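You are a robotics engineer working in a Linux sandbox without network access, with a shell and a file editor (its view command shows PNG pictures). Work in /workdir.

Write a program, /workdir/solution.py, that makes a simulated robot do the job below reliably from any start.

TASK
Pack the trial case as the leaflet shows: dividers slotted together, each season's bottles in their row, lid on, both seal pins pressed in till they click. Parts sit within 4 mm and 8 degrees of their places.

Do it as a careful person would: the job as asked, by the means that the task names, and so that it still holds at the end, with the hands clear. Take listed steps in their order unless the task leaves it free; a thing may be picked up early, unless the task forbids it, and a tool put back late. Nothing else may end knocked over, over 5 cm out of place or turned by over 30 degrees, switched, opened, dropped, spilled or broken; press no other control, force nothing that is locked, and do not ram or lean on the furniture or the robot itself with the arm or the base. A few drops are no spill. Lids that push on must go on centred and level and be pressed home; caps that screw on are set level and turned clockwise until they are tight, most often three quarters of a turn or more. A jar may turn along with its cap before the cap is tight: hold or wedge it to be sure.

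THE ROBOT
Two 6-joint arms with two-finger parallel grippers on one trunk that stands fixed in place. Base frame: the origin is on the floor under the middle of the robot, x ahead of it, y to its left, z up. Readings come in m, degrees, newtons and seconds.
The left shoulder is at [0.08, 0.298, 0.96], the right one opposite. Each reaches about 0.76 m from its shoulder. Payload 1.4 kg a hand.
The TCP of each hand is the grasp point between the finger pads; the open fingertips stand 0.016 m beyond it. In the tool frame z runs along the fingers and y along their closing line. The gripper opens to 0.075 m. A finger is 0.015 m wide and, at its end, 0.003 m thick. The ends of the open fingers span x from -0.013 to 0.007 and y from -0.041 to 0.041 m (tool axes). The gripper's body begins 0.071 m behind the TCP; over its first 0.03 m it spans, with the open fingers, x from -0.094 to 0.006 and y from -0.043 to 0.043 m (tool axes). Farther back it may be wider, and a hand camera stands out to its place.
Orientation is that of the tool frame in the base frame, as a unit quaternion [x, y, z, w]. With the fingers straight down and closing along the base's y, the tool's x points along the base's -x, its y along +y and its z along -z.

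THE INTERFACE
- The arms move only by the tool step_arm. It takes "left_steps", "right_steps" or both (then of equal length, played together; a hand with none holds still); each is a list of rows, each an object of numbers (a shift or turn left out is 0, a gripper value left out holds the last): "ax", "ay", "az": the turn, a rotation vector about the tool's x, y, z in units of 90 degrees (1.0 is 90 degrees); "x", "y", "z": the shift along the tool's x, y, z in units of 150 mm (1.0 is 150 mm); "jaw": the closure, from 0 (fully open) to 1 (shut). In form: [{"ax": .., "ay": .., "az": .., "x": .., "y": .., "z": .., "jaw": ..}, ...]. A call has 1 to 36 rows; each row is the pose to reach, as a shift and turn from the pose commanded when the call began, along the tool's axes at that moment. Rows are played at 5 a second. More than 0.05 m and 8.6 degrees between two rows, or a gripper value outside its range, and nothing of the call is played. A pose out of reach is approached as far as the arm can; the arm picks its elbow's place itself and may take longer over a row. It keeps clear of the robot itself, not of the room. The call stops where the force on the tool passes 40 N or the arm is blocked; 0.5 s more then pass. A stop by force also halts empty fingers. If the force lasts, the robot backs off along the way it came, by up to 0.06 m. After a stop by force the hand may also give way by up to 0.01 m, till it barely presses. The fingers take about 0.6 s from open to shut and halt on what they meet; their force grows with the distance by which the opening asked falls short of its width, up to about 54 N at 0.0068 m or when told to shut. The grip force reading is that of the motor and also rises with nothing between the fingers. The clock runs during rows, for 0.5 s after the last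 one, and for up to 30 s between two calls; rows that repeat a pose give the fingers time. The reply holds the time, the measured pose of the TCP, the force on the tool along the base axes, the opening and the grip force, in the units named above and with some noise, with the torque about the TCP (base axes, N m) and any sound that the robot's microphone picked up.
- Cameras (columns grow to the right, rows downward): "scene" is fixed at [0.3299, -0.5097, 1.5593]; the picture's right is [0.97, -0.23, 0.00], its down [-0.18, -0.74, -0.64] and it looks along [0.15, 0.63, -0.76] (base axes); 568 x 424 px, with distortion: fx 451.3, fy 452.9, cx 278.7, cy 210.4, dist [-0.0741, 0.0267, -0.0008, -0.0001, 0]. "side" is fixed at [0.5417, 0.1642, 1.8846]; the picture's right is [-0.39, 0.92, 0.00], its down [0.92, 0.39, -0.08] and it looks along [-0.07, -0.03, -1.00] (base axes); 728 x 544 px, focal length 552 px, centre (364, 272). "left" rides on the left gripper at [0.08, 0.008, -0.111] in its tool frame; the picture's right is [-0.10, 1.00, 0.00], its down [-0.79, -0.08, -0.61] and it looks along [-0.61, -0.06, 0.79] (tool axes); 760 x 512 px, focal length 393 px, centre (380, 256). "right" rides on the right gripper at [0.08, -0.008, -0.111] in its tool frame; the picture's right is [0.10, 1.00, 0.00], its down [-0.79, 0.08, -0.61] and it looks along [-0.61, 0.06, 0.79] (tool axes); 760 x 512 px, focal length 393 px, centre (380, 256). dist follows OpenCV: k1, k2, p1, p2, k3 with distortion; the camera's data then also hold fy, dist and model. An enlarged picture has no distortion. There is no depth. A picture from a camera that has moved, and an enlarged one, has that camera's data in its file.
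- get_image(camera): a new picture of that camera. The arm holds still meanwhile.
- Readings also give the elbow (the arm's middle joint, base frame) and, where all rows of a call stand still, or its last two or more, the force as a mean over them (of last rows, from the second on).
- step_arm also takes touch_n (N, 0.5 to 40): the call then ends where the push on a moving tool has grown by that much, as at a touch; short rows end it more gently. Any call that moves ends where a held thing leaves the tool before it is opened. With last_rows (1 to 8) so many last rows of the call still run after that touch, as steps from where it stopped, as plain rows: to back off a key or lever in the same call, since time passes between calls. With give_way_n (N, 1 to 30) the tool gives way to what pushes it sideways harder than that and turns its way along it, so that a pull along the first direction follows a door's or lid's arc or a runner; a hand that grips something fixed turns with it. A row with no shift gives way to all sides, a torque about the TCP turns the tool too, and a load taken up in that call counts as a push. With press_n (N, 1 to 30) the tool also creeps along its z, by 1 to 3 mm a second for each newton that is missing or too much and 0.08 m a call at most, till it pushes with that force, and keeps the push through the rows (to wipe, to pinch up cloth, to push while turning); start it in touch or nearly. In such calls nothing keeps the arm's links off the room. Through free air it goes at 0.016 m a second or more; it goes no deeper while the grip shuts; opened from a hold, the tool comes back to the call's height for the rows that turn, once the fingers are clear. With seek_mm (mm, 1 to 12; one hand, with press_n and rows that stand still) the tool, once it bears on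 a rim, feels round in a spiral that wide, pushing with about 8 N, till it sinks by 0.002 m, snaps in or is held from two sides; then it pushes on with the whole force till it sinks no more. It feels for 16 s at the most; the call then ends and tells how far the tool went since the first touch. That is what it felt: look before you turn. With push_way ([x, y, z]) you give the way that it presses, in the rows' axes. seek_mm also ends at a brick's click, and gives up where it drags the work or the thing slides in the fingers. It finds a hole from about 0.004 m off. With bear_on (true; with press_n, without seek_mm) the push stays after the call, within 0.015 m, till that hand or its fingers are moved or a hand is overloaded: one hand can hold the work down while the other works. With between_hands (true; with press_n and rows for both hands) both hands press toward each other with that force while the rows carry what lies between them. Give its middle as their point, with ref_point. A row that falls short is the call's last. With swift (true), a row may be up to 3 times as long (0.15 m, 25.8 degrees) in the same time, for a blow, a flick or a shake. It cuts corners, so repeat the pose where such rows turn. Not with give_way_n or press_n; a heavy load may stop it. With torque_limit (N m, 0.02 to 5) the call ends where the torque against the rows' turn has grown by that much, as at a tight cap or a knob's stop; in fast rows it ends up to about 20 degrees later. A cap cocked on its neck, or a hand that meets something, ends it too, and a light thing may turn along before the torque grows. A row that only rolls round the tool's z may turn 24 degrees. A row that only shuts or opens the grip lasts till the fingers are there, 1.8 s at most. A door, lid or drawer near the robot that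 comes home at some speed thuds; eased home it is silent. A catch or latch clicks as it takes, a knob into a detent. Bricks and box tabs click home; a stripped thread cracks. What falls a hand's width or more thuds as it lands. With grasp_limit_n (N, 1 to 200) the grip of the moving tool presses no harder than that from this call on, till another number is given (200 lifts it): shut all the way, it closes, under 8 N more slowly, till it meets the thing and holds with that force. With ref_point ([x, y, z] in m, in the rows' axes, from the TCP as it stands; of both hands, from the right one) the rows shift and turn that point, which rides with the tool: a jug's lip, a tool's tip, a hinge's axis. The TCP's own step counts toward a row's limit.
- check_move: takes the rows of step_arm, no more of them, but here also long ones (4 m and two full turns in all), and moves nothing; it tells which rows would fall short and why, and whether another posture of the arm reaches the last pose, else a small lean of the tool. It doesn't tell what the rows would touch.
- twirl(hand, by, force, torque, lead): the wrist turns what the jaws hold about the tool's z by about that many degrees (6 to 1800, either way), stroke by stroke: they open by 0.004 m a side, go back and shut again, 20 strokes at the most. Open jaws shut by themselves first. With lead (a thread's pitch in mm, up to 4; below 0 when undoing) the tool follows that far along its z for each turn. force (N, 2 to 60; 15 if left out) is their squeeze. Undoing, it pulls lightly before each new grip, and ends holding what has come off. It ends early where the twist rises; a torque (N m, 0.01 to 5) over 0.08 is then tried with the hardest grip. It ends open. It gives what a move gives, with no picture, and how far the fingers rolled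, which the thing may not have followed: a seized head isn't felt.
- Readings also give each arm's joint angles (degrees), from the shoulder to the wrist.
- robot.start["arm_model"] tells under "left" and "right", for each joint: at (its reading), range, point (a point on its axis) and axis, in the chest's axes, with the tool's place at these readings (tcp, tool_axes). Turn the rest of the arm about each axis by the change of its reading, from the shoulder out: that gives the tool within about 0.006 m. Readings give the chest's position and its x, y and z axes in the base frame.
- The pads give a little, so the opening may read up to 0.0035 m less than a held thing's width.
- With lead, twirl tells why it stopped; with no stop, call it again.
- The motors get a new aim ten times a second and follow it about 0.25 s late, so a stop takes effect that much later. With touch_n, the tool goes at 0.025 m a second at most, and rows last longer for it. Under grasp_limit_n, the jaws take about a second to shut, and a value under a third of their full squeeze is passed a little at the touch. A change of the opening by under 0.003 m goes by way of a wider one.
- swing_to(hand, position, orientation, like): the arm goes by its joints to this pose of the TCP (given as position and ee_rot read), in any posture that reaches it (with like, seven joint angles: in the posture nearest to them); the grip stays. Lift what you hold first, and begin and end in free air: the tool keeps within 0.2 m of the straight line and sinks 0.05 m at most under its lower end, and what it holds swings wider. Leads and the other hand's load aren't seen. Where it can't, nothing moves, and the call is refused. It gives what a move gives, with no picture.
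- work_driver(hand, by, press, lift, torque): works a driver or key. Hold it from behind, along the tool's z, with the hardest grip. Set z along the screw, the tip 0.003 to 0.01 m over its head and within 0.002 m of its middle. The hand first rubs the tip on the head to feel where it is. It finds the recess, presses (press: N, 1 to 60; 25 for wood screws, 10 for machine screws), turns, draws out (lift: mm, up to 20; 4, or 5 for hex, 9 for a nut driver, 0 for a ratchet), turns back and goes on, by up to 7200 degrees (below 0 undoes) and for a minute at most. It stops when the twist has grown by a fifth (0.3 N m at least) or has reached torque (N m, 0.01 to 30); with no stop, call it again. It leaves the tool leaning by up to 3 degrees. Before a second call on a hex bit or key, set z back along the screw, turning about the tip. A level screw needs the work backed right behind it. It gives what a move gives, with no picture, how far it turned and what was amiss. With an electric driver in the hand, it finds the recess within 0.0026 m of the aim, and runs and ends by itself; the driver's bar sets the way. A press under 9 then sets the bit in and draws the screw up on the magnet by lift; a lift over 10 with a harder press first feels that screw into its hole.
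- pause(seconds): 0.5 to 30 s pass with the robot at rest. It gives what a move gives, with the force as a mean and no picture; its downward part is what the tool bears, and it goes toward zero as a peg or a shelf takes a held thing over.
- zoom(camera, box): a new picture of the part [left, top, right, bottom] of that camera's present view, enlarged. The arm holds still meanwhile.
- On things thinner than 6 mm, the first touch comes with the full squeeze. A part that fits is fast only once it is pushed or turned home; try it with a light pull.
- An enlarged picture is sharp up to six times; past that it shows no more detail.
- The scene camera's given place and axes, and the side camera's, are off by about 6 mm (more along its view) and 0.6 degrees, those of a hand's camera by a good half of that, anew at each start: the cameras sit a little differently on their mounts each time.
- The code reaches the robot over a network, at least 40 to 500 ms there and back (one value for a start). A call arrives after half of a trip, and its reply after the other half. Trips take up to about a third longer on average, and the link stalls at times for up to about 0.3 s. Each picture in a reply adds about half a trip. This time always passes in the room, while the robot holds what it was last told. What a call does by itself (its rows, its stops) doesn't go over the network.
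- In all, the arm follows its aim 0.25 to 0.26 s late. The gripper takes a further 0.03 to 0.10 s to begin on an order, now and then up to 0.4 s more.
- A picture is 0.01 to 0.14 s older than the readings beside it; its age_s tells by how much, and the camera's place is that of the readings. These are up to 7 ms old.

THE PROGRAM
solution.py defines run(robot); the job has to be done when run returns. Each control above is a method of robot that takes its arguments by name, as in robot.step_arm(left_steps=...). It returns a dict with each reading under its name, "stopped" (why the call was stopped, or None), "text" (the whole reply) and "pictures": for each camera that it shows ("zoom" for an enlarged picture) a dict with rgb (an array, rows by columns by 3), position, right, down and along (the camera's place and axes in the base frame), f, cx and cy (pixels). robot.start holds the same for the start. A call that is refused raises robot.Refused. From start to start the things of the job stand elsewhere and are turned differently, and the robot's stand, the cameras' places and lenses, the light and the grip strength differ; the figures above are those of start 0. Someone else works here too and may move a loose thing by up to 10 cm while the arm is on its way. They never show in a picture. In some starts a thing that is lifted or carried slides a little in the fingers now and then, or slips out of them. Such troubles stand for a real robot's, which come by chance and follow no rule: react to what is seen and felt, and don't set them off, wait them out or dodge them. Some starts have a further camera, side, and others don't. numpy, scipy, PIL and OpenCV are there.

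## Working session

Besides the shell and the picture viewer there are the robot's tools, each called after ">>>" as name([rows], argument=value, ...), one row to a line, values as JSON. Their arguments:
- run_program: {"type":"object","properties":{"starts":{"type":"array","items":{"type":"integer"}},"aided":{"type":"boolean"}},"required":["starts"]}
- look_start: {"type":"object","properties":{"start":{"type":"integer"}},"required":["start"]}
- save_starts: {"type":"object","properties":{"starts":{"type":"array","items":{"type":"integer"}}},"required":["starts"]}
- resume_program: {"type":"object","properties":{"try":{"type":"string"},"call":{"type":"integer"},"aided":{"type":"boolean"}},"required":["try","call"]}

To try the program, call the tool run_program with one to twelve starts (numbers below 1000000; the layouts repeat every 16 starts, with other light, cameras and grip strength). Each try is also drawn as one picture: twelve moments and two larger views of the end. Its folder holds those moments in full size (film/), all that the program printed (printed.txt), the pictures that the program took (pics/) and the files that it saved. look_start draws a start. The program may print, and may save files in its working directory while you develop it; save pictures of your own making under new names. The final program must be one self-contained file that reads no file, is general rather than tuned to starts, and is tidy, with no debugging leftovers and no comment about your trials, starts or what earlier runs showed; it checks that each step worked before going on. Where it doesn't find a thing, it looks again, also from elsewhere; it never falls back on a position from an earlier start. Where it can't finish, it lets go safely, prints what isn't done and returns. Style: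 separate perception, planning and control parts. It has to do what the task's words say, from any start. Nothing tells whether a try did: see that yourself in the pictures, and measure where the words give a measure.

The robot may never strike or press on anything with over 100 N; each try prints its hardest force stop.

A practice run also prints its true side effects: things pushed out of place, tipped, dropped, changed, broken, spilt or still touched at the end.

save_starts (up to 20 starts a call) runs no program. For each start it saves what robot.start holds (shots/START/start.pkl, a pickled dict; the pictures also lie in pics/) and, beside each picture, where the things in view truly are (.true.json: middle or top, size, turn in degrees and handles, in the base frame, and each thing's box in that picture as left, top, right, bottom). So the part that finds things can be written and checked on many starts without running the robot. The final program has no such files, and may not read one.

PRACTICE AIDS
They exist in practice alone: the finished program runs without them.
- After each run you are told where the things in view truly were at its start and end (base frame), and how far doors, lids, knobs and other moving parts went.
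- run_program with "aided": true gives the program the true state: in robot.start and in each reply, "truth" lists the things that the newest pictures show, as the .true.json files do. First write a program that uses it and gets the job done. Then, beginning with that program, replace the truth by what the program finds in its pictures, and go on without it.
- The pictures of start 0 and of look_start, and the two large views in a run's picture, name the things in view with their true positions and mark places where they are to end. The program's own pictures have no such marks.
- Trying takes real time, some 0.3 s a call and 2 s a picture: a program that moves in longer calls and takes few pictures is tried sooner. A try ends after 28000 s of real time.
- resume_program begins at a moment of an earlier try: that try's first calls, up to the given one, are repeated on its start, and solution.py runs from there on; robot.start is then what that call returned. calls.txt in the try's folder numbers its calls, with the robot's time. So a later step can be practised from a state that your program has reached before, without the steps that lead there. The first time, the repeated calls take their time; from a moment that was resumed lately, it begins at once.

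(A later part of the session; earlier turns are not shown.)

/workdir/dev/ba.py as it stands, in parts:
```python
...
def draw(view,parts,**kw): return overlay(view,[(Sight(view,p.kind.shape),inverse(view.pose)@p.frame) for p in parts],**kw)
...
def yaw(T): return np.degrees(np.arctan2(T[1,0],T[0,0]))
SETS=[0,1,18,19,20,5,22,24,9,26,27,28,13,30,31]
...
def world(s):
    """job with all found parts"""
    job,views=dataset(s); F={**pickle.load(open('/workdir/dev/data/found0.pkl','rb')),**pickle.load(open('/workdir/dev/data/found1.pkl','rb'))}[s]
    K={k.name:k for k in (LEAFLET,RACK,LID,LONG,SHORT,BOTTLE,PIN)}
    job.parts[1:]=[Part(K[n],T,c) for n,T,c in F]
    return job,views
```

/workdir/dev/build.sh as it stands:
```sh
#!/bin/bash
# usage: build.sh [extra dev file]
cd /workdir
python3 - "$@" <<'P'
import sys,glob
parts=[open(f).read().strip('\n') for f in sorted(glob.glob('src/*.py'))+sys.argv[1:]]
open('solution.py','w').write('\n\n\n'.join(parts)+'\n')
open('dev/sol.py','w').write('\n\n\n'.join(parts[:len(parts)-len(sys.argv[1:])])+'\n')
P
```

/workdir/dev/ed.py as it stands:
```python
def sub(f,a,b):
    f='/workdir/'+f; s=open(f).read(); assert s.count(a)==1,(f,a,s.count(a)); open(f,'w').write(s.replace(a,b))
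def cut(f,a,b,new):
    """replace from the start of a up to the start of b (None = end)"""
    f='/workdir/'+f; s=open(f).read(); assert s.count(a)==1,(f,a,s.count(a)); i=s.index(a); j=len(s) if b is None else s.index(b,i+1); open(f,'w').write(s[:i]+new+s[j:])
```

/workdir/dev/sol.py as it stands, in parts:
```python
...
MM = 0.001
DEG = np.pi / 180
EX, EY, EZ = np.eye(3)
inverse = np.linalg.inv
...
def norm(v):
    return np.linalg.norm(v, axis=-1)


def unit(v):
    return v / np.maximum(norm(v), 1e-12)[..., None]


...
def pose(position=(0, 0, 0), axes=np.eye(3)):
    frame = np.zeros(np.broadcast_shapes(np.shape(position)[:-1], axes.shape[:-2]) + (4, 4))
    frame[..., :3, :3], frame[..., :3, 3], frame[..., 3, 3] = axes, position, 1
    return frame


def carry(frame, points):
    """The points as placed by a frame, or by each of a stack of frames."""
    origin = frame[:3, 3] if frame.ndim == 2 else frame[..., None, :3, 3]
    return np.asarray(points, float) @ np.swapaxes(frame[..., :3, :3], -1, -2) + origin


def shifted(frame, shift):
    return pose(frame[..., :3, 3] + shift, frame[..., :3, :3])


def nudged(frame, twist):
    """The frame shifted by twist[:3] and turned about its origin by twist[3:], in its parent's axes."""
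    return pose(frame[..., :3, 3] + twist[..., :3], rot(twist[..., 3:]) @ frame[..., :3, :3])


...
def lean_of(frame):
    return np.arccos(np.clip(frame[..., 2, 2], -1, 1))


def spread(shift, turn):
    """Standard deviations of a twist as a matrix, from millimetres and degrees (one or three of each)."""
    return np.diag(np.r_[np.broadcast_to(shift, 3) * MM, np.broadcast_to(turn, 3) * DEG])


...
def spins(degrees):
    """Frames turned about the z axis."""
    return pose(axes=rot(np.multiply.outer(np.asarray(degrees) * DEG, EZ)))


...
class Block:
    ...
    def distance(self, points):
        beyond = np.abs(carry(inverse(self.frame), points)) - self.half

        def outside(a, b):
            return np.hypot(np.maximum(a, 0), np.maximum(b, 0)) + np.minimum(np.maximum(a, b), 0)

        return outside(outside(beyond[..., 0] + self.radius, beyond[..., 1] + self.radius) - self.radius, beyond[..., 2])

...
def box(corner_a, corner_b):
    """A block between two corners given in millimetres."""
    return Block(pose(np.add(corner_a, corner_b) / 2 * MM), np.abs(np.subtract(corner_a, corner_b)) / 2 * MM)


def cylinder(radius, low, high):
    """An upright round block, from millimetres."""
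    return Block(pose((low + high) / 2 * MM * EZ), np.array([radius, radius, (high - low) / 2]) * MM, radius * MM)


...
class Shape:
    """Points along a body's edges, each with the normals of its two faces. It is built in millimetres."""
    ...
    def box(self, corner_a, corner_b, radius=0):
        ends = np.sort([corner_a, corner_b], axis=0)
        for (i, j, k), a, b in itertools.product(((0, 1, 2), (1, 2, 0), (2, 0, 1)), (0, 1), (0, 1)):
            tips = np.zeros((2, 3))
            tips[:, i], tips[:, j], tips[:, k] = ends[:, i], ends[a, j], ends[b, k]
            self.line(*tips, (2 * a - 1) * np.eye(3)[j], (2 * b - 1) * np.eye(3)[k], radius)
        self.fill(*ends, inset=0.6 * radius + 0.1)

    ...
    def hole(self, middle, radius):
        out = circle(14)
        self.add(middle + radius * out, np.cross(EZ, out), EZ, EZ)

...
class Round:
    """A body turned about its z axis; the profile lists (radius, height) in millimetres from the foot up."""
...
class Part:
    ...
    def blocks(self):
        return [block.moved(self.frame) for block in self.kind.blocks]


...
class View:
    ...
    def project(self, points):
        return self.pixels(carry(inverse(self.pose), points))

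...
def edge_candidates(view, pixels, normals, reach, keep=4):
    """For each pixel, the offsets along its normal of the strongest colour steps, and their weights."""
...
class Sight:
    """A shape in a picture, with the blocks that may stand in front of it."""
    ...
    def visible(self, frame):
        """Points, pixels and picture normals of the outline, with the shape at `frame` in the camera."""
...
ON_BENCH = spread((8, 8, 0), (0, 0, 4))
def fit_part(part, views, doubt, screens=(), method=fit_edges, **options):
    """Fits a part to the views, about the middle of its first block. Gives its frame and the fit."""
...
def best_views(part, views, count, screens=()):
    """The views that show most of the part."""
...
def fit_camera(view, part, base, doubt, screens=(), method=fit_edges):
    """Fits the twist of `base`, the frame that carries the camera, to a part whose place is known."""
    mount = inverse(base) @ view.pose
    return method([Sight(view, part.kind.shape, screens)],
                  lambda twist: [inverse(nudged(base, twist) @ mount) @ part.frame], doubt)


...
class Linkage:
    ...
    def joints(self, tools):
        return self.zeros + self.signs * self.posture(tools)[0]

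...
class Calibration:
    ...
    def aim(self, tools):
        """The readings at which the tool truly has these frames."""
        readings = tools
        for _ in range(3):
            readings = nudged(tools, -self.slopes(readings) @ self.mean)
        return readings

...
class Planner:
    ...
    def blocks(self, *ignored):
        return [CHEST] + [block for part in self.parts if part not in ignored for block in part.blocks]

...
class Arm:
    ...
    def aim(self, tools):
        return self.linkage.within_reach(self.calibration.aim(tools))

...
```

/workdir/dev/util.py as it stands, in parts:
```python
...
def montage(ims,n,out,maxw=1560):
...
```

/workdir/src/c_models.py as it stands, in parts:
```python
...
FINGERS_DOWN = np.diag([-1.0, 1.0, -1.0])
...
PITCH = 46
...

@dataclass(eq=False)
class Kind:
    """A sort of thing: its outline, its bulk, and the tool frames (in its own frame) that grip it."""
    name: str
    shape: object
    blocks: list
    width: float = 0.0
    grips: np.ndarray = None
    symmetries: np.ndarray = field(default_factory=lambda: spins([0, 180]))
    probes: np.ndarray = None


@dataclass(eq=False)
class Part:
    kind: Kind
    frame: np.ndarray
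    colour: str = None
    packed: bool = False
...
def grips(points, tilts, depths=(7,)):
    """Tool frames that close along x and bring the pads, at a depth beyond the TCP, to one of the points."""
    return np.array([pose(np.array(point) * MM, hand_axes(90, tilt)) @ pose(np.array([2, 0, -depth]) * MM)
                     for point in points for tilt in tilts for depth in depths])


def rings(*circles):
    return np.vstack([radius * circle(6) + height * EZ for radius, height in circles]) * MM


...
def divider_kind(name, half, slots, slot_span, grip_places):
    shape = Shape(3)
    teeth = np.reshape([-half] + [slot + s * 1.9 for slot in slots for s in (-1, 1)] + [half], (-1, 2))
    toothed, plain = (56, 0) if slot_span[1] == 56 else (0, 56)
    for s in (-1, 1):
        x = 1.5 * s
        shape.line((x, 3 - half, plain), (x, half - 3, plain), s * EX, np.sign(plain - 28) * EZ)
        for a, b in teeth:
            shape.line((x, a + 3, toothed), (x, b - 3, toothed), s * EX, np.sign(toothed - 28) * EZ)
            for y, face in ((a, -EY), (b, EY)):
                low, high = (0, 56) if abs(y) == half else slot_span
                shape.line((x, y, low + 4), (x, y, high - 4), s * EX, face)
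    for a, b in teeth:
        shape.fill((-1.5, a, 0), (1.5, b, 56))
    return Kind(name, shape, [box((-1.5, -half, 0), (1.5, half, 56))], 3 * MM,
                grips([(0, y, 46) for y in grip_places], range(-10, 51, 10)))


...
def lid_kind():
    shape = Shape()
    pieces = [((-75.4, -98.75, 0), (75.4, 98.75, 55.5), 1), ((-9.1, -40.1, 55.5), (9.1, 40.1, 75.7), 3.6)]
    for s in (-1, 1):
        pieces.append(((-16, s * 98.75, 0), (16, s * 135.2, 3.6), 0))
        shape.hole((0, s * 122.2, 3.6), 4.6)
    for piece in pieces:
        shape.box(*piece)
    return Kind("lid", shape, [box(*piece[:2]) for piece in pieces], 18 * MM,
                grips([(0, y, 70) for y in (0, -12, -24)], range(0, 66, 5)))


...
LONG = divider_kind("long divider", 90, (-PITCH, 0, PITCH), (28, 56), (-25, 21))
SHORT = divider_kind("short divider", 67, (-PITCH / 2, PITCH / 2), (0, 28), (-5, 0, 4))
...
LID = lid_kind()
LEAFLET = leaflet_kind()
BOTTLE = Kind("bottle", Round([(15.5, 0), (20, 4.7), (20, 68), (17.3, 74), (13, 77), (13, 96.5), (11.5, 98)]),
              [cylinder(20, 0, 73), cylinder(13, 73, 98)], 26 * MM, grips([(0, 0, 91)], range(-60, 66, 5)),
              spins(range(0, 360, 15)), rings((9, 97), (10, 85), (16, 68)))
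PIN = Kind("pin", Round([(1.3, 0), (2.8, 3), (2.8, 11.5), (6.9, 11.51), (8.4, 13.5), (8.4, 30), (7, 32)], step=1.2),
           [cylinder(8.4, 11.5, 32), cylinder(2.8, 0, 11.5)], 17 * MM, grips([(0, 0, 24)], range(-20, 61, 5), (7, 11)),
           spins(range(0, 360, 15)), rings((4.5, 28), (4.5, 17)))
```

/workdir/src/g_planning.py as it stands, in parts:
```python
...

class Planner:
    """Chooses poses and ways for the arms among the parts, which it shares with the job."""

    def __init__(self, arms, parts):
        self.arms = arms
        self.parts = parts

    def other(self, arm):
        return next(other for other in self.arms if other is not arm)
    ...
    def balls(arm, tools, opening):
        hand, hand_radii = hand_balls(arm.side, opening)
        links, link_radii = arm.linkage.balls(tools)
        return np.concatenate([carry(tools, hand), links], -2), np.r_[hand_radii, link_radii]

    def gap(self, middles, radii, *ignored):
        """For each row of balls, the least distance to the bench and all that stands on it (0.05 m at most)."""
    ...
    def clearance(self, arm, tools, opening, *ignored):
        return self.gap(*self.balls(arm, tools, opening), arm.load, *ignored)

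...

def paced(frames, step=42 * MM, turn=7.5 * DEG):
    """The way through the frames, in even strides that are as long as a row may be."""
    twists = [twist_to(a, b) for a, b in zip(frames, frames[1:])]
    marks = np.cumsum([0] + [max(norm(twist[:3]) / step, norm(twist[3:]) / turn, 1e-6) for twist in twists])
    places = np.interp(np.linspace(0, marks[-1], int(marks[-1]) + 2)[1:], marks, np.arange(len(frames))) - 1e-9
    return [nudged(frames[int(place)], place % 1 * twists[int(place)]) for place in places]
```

```bash
cd /workdir/dev && python3 - <<'E'
from ed import *
cut('src/c_models.py','@dataclass(eq=False)\nclass Kind:','@dataclass(eq=False)\nclass Part','''@dataclass(eq=False)
class Kind:
    """A sort of thing: its outline, its bulk, and how it is handled."""
    name: str
    shape: object
    blocks: list
    width: float = 0.0  # between the pads
    slack: float = 0.0  # how much wider the fingers open around it
    grips: np.ndarray = None  # tool frames in its own frame
    rise: float = 0.0  # height over its place in the case at which it is free to move sideways
    mouth: float = 0.0  # height over that place at which the case begins to guide it
    symmetries: np.ndarray = field(default_factory=lambda: spins([0, 180]))
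    swivels: tuple = (0,)  # degrees by which the closing fingers may turn it on the bench
    probes: np.ndarray = None  # points that show its colour


''')
sub('src/c_models.py','''3 * MM,
                grips([(0, y, 46) for y in grip_places], range(-10, 51, 10)))''','''3 * MM, 14 * MM,
                grips([(0, y, 46) for y in grip_places], range(-10, 61, 5)), 70 * MM, 61 * MM)''')
sub('src/c_models.py','''18 * MM,
                grips([(0, y, 70) for y in (0, -12, -24)], range(0, 66, 5)))''','''18 * MM, 57 * MM,
                grips([(0, y, 70) for y in (0, -12, -24)], range(0, 71, 5)), 58 * MM, 12 * MM,
                swivels=(0, -15, 15, -30, 30, -45, 45))''')
cut('src/c_models.py','BOTTLE = Kind',None,'''BOTTLE = Kind("bottle", Round([(15.5, 0), (20, 4.7), (20, 68), (17.3, 74), (13, 77), (13, 96.5), (11.5, 98)]),
              [cylinder(20, 0, 73), cylinder(13, 73, 98)], 26 * MM, 13 * MM, grips([(0, 0, 91)], range(-60, 71, 5)),
              105 * MM, 56 * MM, spins(range(0, 360, 15)), probes=rings((9, 97), (10, 85), (16, 68)))
PIN = Kind("pin", Round([(1.3, 0), (2.8, 3), (2.8, 11.5), (6.9, 11.51), (8.4, 13.5), (8.4, 30), (7, 32)], step=1.2),
           [cylinder(8.4, 11.5, 32), cylinder(2.8, 0, 11.5)], 17 * MM, 6 * MM, grips([(0, 0, 24)], range(-50, 61, 5), (7, 11)),
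           25 * MM, 8 * MM, spins(range(0, 360, 15)), probes=rings((4.5, 28), (4.5, 17)))

FLOOR = 4.5
PACKING_ORDER = (
    [(LONG, None, pose(np.array([x, 0, FLOOR]) * MM)) for x in (PITCH / 2, -PITCH / 2)]
    + [(SHORT, None, pose(np.array([0, y, FLOOR]) * MM) @ spins(90)) for y in (-PITCH, 0, PITCH)]
    + [(BOTTLE, colour, pose(np.array([x, (1.5 - row) * PITCH, FLOOR]) * MM))
       for row, colour in enumerate(SEASONS) for x in (PITCH, 0, -PITCH)]
    + [(LID, None, pose(53.8 * MM * EZ))]
    + [(PIN, "orange", pose(np.array([0, y, 45.9]) * MM)) for y in (122.05, -122.05)])
''')
sub('src/g_planning.py','''class Planner:''','''@dataclass
class Move:
    """One pick and place: the tool frame on the part, the part's frame in the hand, and where the part ends."""
    cost: float
    arm: object
    approach: np.ndarray
    hold: np.ndarray
    goal: np.ndarray


class Planner:''')
sub('src/g_planning.py','''

def paced(''','''
    def strain(self, arm, part, tools):
        """How awkward it is to hold the part with the tool at each frame and to lift it: infinite if it can't be done."""
        shape, tools = tools.shape[:-2], tools.reshape(-1, 4, 4)
        costs = np.full(len(tools), np.inf)
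        usable = np.flatnonzero((arm.linkage.ease(tools) > -0.5) & (tools[:, 2, 2] < -0.2))
        aims = arm.calibration.aim(tools[usable])
        ease = np.minimum(arm.linkage.ease(aims), arm.linkage.ease(shifted(aims, part.kind.rise * EZ)))
        usable, aims, ease = usable[ease > 0.1], aims[ease > 0.1], ease[ease > 0.1]
        middles, radii = self.balls(arm, tools[usable], part.kind.width + part.kind.slack)
        room = np.min([self.gap(middles + lift * MM * EZ, radii, part) for lift in (0, 15, 35, 70)], axis=0)
        wrist = arm.linkage.joints(aims)[:, 4:] / DEG
        posture = lean_of(aims @ pose(axes=FINGERS_DOWN)) ** 2 + np.sum((wrist / [90, 180]) ** 2, 1)
        costs[usable] = np.where(room > 2 * MM, posture + 3 * np.exp(-ease / 0.3) + 4 * np.exp(-room / (5 * MM)), np.inf)
        return costs.reshape(shape)

    def grip_options(self, arm, part, frame, swivels=(0,)):
        """For each grip on the part at this frame: the least strain, and the tool frame that has it."""
        tools = frame @ part.kind.symmetries @ part.kind.grips[:, None]
        tools = np.concatenate([nudged(tools, np.r_[0, 0, 0, swivel * DEG * EZ]) for swivel in swivels], 1)
        costs = self.strain(arm, part, tools) + np.repeat(np.abs(swivels) / 40, len(part.kind.symmetries))
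        return costs.min(1), tools[np.arange(len(tools)), costs.argmin(1)]

    def direct_move(self, part, goal):
        """The easiest way to take the part to the goal in one grip."""
        moves = []
        for arm in self.arms:
            pick_costs, picks = self.grip_options(arm, part, part.frame, part.kind.swivels)
            place_costs, places = self.grip_options(arm, part, goal)
            best = np.argmin(pick_costs + place_costs)
            hold = inverse(part.kind.grips[best])
            moves.append(Move(pick_costs[best] + place_costs[best], arm, inverse(part.frame) @ picks[best], hold,
                              places[best] @ hold))
        return min(moves, key=lambda move: move.cost)


def paced(''')
E
./build.sh; cat > t6.py <<'E'
from ba import *
import sys
def desc(a,T):
    R=T[:3,:3]; hd=np.cross(R[:,1],EZ); h=np.degrees(np.arctan2(hd[1],hd[0])); t=np.degrees(np.arctan2(R[:,2]@unit(hd),-R[2,2]))
    return f"h{h:.0f} t{t:.0f} e{a.linkage.ease(a.calibration.aim(T)):.1f}"
if __name__=='__main__':
  for s in SETS[int(sys.argv[1])::2]:
    job,views=world(s); P=job.planner; t=time.time(); out=[f'== {s}']
    if s==0: print(job.arms[0].linkage.limits/DEG, job.arms[0].linkage.foot, job.arms[0].linkage.joints(job.arms[0].linkage.tool)/DEG)
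    for kind,col,G in PACKING_ORDER:
        G=job.case.frame@G
        m,p=min(((P.direct_move(p,G),p) for p in job.parts if p.kind is kind and p.colour==col and not p.packed),key=lambda x:x[0].cost)
        if m.cost>3.5 or kind is LID:
            o=kind.width+kind.slack
            out.append(f"{kind.name[:5]} {col} {(inverse(job.case.frame)@p.frame)[:3,3].round(2)} d{norm((p.frame[:3,3]-m.arm.linkage.foot)[:2]):.3f} {m.arm.side} {m.cost:.1f} "+(f"pick {desc(m.arm,p.frame@m.approach)} c{P.clearance(m.arm,(p.frame@m.approach)[None],o,p)[0]/MM:.0f} sw{yaw(m.approach@m.hold):.0f} place {desc(m.arm,m.goal@inverse(m.hold))} c{P.clearance(m.arm,(m.goal@inverse(m.hold))[None],o,p)[0]/MM:.0f}" if m.cost<99 else str([(round(P.grip_options(a,p,p.frame,kind.swivels)[0].min(),1).item(),round(P.grip_options(a,p,G)[0].min(),1).item()) for a in job.arms])))
        p.frame=G; p.packed=True
    print('\n'.join(out),f'{time.time()-t:.0f}s',flush=True)
E
export OMP_NUM_THREADS=1; timeout 500 python3 t6.py 0 > ../tmp/o0.txt 2>&1 & timeout 500 python3 t6.py 1 > ../tmp/o1.txt 2>&1; wait; head -70 ../tmp/o0.txt
```

```text
[[-148.  173.]
 [ -88.  118.]
 [   2.  175.]
 [ -88.   88.]
 [   2.  178.]
 [-118.  118.]] [0.06   0.3001 0.9192] [ 5.95  9.69 95.15 75.31 90.25  6.06]
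Traceback (most recent call last):
  File "/workdir/dev/t6.py", line 12, in <module>
    m,p=min(((P.direct_move(p,G),p) for p in job.parts if p.kind is kind and p.colour==col and not p.packed),key=lambda x:x[0].cost)
        ~~~^^^^^^^^^^^^^^^^^^^^^^^^^^^^^^^^^^^^^^^^^^^^^^^^^^^^^^^^^^^^^^^^^^^^^^^^^^^^^^^^^^^^^^^^^^^^^^^^^^^^^^^^^^^^^^^^^^^^^^^^^
  File "/workdir/dev/t6.py", line 12, in <genexpr>
    m,p=min(((P.direct_move(p,G),p) for p in job.parts if p.kind is kind and p.colour==col and not p.packed),key=lambda x:x[0].cost)
              ~~~~~~~~~~~~~^^^^^
  File "/workdir/dev/sol.py", line 1098, in direct_move
    pick_costs, picks = self.grip_options(arm, part, part.frame, part.kind.swivels)
                        ~~~~~~~~~~~~~~~~~^^^^^^^^^^^^^^^^^^^^^^^^^^^^^^^^^^^^^^^^^^
  File "/workdir/dev/sol.py", line 1091, in grip_options
    costs = self.strain(arm, part, tools) + np.repeat(np.abs(swivels) / 40, len(part.kind.symmetries))
            ~~~~~~~~~~~^^^^^^^^^^^^^^^^^^
  File "/workdir/dev/sol.py", line 1077, in strain
    aims = arm.calibration.aim(tools[usable])
  File "/workdir/dev/sol.py", line 927, in aim
    readings = nudged(tools, -self.slopes(readings) @ self.mean)
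                              ~~~~~~~~~~~^^^^^^^^^^
  File "/workdir/dev/sol.py", line 916, in slopes
    remainder = (self.REMAINDER[..., None] * waves[..., None, None, :]).reshape(tool.shape[:-1] + (-1,))
ValueError: cannot reshape array of size 0 into shape (0,6,newaxis)
```

```bash
cd /workdir/dev && python3 - <<'E'
from ed import *
sub('src/f_kinematics.py','tool.shape[:-1] + (-1,))','tool.shape[:-1] + (6 * self.WAVES,))')
sub('src/g_planning.py','wrist = arm.linkage.joints(aims)[:, 4:] / DEG','wrist = (arm.linkage.joints(aims) - arm.linkage.limits.mean(1))[:, 4:] / DEG')
E
./build.sh; export OMP_NUM_THREADS=1; timeout 550 python3 t6.py 0 > ../tmp/o0.txt 2>&1 & timeout 550 python3 t6.py 1 > ../tmp/o1.txt 2>&1; wait; head -90 ../tmp/o0.txt
```

```text
[[-148.  173.]
 [ -88.  118.]
 [   2.  175.]
 [ -88.   88.]
 [   2.  178.]
 [-118.  118.]] [0.06   0.3001 0.9192] [ 5.95  9.69 95.15 75.31 90.25  6.06]
== 0
lid None [ 0.17  0.32 -0.  ] d0.679 left 8.5 pick h55 t60 e0.2 c38 sw-45 place h-90 t60 e0.7 c13 8s
== 18
lid None [0.22 0.36 0.  ] d0.682 left 5.4 pick h45 t65 e0.7 c25 sw135 place h-91 t65 e1.1 c13 11s
== 20
lid None [0.21 0.42 0.  ] d0.663 left 2.6 pick h18 t45 e0.8 c50 sw180 place h-90 t45 e1.6 c10 12s
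== 22
lid None [0.17 0.35 0.  ] d0.639 left 4.7 pick h-21 t55 e0.8 c50 sw-135 place h-90 t55 e1.5 c13
pin orange [0.11 0.01 0.  ] d0.600 left inf [(inf, 2.6), (inf, 2.0)] 8s
== 9
lid None [0.23 0.37 0.  ] d0.733 left 5.0 pick h12 t65 e0.6 c22 sw-165 place h-91 t65 e1.1 c11
pin orange [-0.15  0.15  0.01] d0.320 left inf [(inf, 2.2), (inf, 2.1)] 8s
== 27
bottl green [-0.04 -0.53  0.  ] d0.422 right 3.6 pick h-15 t70 e1.1 c32 sw-105 place h30 t70 e0.9 c17
bottl red [ 0.17 -0.08  0.  ] d0.663 left 4.5 pick h0 t55 e0.8 c9 sw-90 place h45 t55 e1.7 c13
lid None [ 0.17  0.36 -0.  ] d0.658 left 3.9 pick h34 t50 e0.9 c43 sw150 place h-90 t50 e1.4 c10 9s
== 13
lid None [0.24 0.34 0.  ] d0.718 left 4.0 pick h24 t65 e0.8 c25 sw180 place h-90 t65 e1.3 c11
pin orange [-0.04  0.17  0.  ] d0.448 left 5.4 pick h-15 t50 e2.1 c17 sw-105 place h15 t50 e0.4 c2 8s
== 31
bottl green [-0.   -0.33  0.  ] d0.499 right 3.6 pick h15 t70 e1.5 c32 sw-75 place h30 t70 e0.9 c17
bottl yellow [ 0.1  -0.37  0.  ] d0.594 right 5.9 pick h15 t70 e2.2 c32 sw-75 place h15 t70 e0.6 c4
bottl yellow [ 0.18 -0.14  0.  ] d0.736 right 4.4 pick h30 t70 e0.6 c32 sw-60 place h30 t70 e2.2 c9
bottl red [0.17 0.01 0.  ] d0.669 left 4.3 pick h-45 t65 e0.9 c11 sw-135 place h0 t65 e2.1 c8
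lid None [ 0.24  0.36 -0.  ] d0.755 left 7.1 pick h11 t65 e0.2 c25 sw-165 place h-90 t65 e0.8 c11 7s
```

```bash
cd /workdir/dev && cat ../tmp/o1.txt
```

```text
== 1
bottl green [ 0.01 -0.52  0.  ] d0.683 left 3.5 pick h-60 t60 e0.9 c48 sw-150 place h-29 t60 e0.8 c18
lid None [ 0.2   0.41 -0.  ] d0.660 left 3.4 pick h44 t45 e0.8 c50 sw180 place h-89 t45 e0.5 c10 11s
== 19
lid None [ 0.21  0.31 -0.  ] d0.638 left 2.4 pick h15 t40 e0.8 c50 sw180 place h-90 t40 e1.9 c10
pin orange [0.16 0.13 0.  ] d0.563 left 3.6 pick h-30 t40 e1.7 c16 sw-120 place h45 t40 e1.0 c4 9s
== 5
bottl blue [ 0.17 -0.04  0.  ] d0.671 left 7.2 pick h-60 t70 e0.5 c5 sw-150 place h0 t70 e2.0 c9
lid None [0.21 0.35 0.  ] d0.707 left 4.6 pick h29 t60 e0.7 c26 sw165 place h-90 t60 e1.0 c10
pin orange [-0.05 -0.36  0.01] d0.661 left inf [(inf, 2.8), (3.0, 2.2)] 8s
== 24
lid None [0.17 0.38 0.  ] d0.654 left 5.5 pick h-10 t60 e0.7 c38 sw-135 place h-90 t60 e0.9 c13 9s
== 26
lid None [0.23 0.35 0.  ] d0.702 left 6.1 pick h-2 t65 e0.4 c25 sw-135 place h-90 t65 e0.7 c13 10s
== 28
lid None [ 0.2  0.3 -0. ] d0.613 left 2.2 pick h37 t45 e1.0 c50 sw180 place h-90 t45 e1.9 c15
pin orange [ 0.15 -0.07  0.  ] d0.600 left 4.5 pick h-75 t50 e0.6 c15 sw-165 place h-30 t50 e1.9 c4
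pin orange [ 0.15 -0.11  0.  ] d0.642 right 3.9 pick h45 t50 e0.7 c17 sw-45 place h30 t50 e3.3 c4 9s
== 30
bottl green [-0.05 -0.56  0.  ] d0.433 right 3.8 pick h-15 t70 e1.1 c32 sw-105 place h45 t70 e0.9 c12
lid None [ 0.22  0.36 -0.  ] d0.751 left inf [(inf, 3.4), (inf, 3.5)] 8s
```

```bash
cd /workdir/dev && cat > t5.py <<'E'
from ba import *
np.set_printoptions(precision=1)
def holder(hx,hy,h):
    sh=Shape(3); sh.box((-hx,-hy,0),(hx,hy,h))
    for s in(-1,1): sh.hole((0,s*27.5,h),3.6)
    return Kind('holder',sh,[box((-hx,-hy,0),(hx,hy,h))])
ims=[]
for s in (0,19,28,13):
    job,views=world(s); C=job.case.frame
    p=Part(holder(17.5,50,16),C@pose((-.149,0,0))); B=[b for b in job.planner.blocks() if b.distance(p.frame[:3,3][None]+[0,0,.008])[0]>0]
    V=best_views(p,views,3,B); p.frame,f=fit_part(p,V,ON_BENCH,B,search_edges)
    print(s,(inverse(C)@p.frame)[:3,3]/MM,yaw(inverse(C)@p.frame),f.support)
    for v in V:
        c=v.project(p.frame[:3,3]); ims.append(draw(v,[p],box=(*(c-130),*(c+130)),k=2))
montage(ims[:9],3,'../tmp/a.png')
E
python3 t5.py
```

```text
0 [-151.1   -0.9    0. ] -0.027432185504212635 0.5328185328185329
19 [-151.     1.6    0. ] 0.2543213575236894 0.5324165029469549
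28 [-150.8   -0.1    0. ] 0.10188936708739 0.640074211502783
13 [-150.2   -2.1    0. ] 0.13346752246631133 0.7425149700598802
```

View /workdir/tmp/a.png

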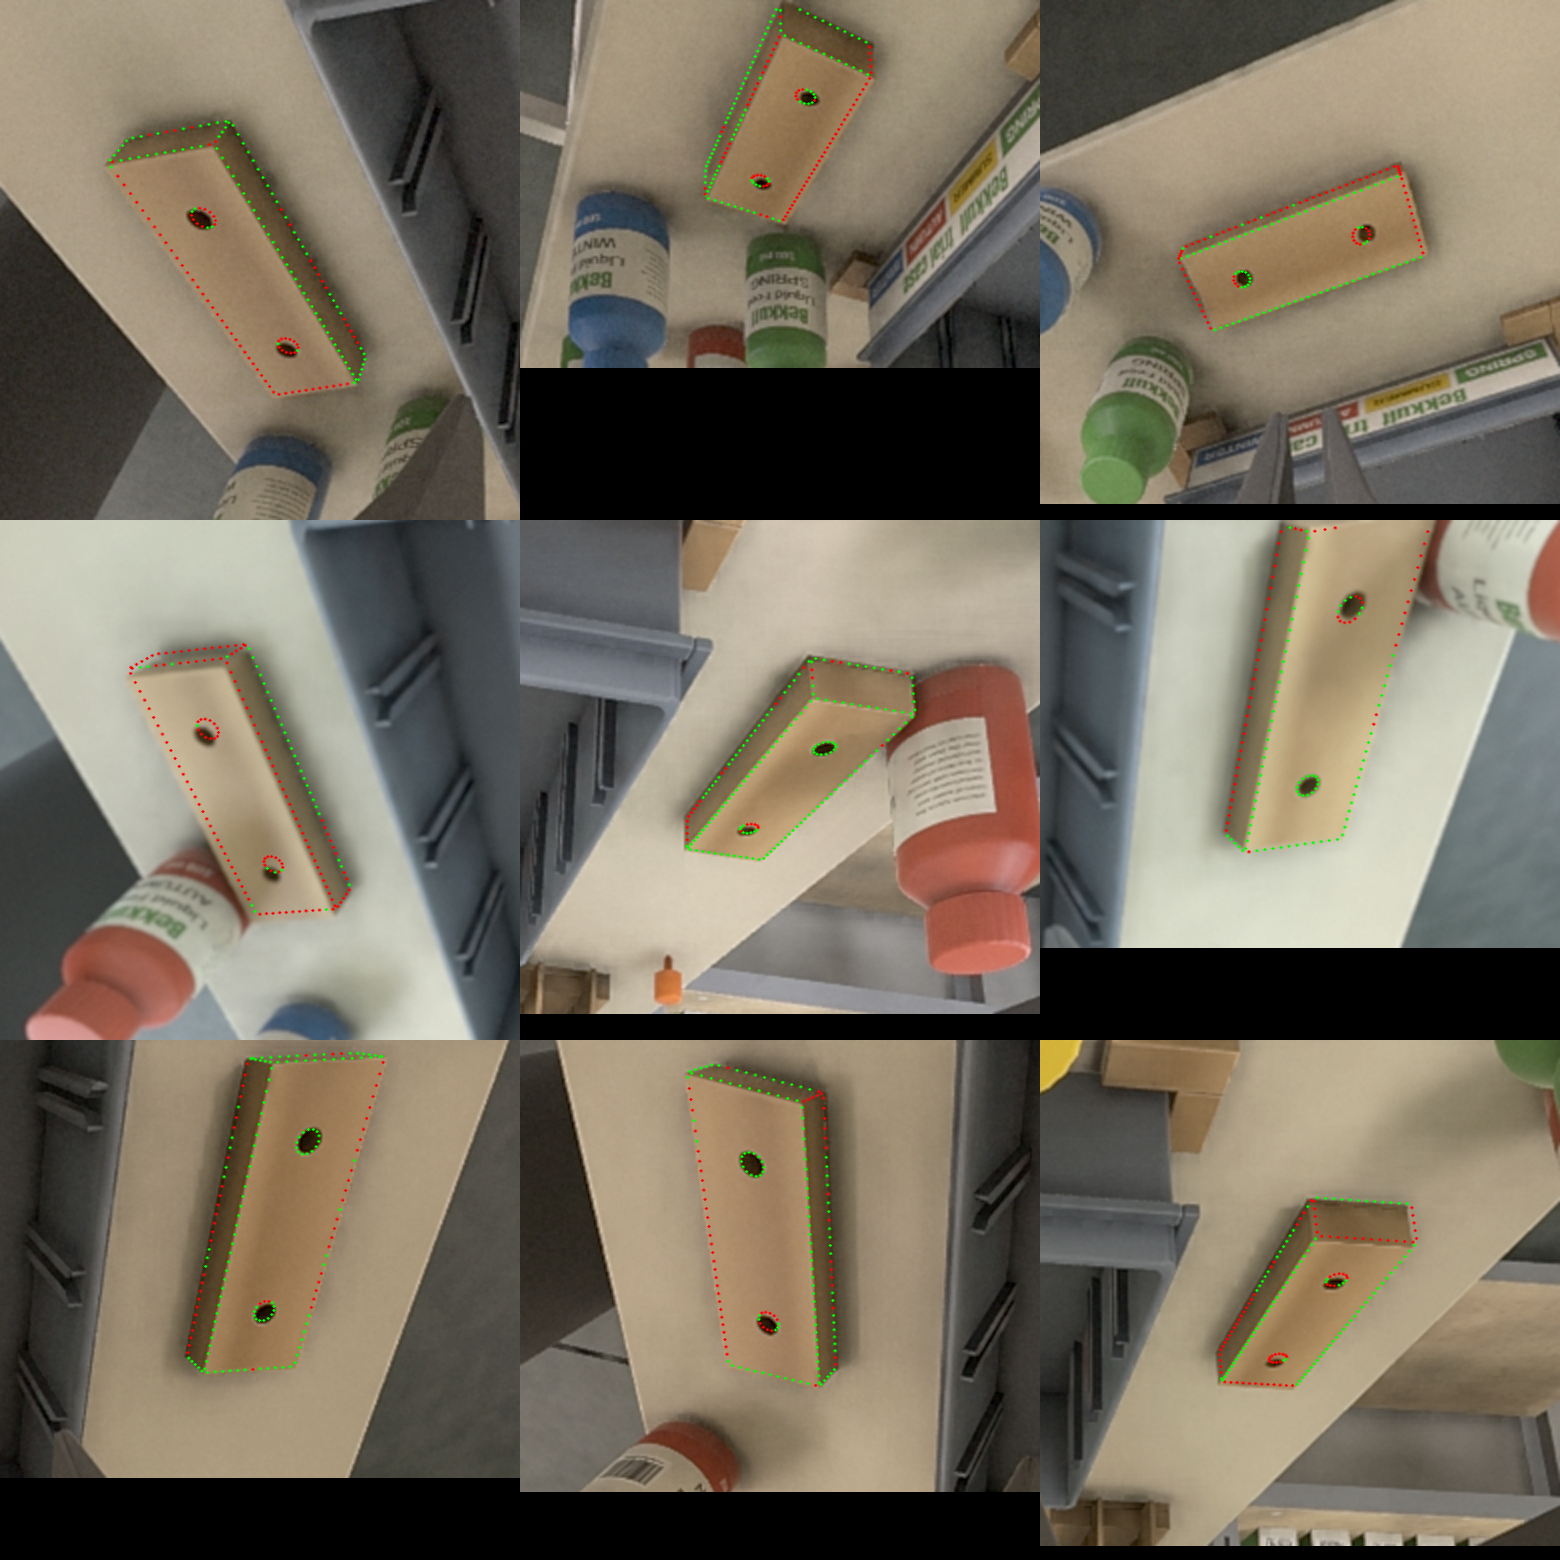

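```bash
cd /workdir/dev && cat > t5.py <<'E'
from ba import *
np.set_printoptions(precision=2)
def shape(q):
    cx,hx,hy,h,p,r=q
    sh=Shape(3); sh.box((cx-hx,-hy,0),(cx+hx,hy,h))
    for s in(-1,1): sh.hole((cx,s*p,h),r)
    return sh
D=[]
for s in SETS:
    job,views=world(s); C=job.case.frame
    B=[b for b in job.planner.blocks() if b.distance(carry(C,[[-.15,0,.008]]))[0]>0]
    for v in best_views(Part(Kind('h',shape((-150,17.5,50,17,27.5,3.4)),[]),C),views[:14],3,B):
        f=fit_camera(v,job.case,v.pose,spread(.7,.2),job.planner.blocks(job.case)); v.pose=nudged(v.pose,f.twist); D.append((v,C,B))
def score(q):
    sh=shape(q); t=0;n=0
    for v,C,B in D:
        P,px,nn=Sight(v,sh,B).visible(inverse(v.pose)@C)
        if len(P): o,w=edge_candidates(v,px,nn,4); t+=(w*np.exp(-.5*(o/1.0)**2)).max(1).sum(); n+=len(P)
    return t/n
q=np.array([-150,17.5,50,17,27.5,3.4]); b=score(q)
for st in (1,.5,.25):
  for it in range(2):
    for i in range(6):
        for d in(-st,st):
            q2=q.copy(); q2[i]+=d; c=score(q2)
            if c>b: b,q=c,q2
  print(q,b)
E
python3 t5.py
```

```text
[-150.    17.5   50.    18.    28.5    3.4] 0.4753736281948426
[-149.5   17.5   50.    18.    28.     3.4] 0.4950312995370665
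[-149.75   18.     49.75   18.     28.      3.4 ] 0.5184040194825765
```

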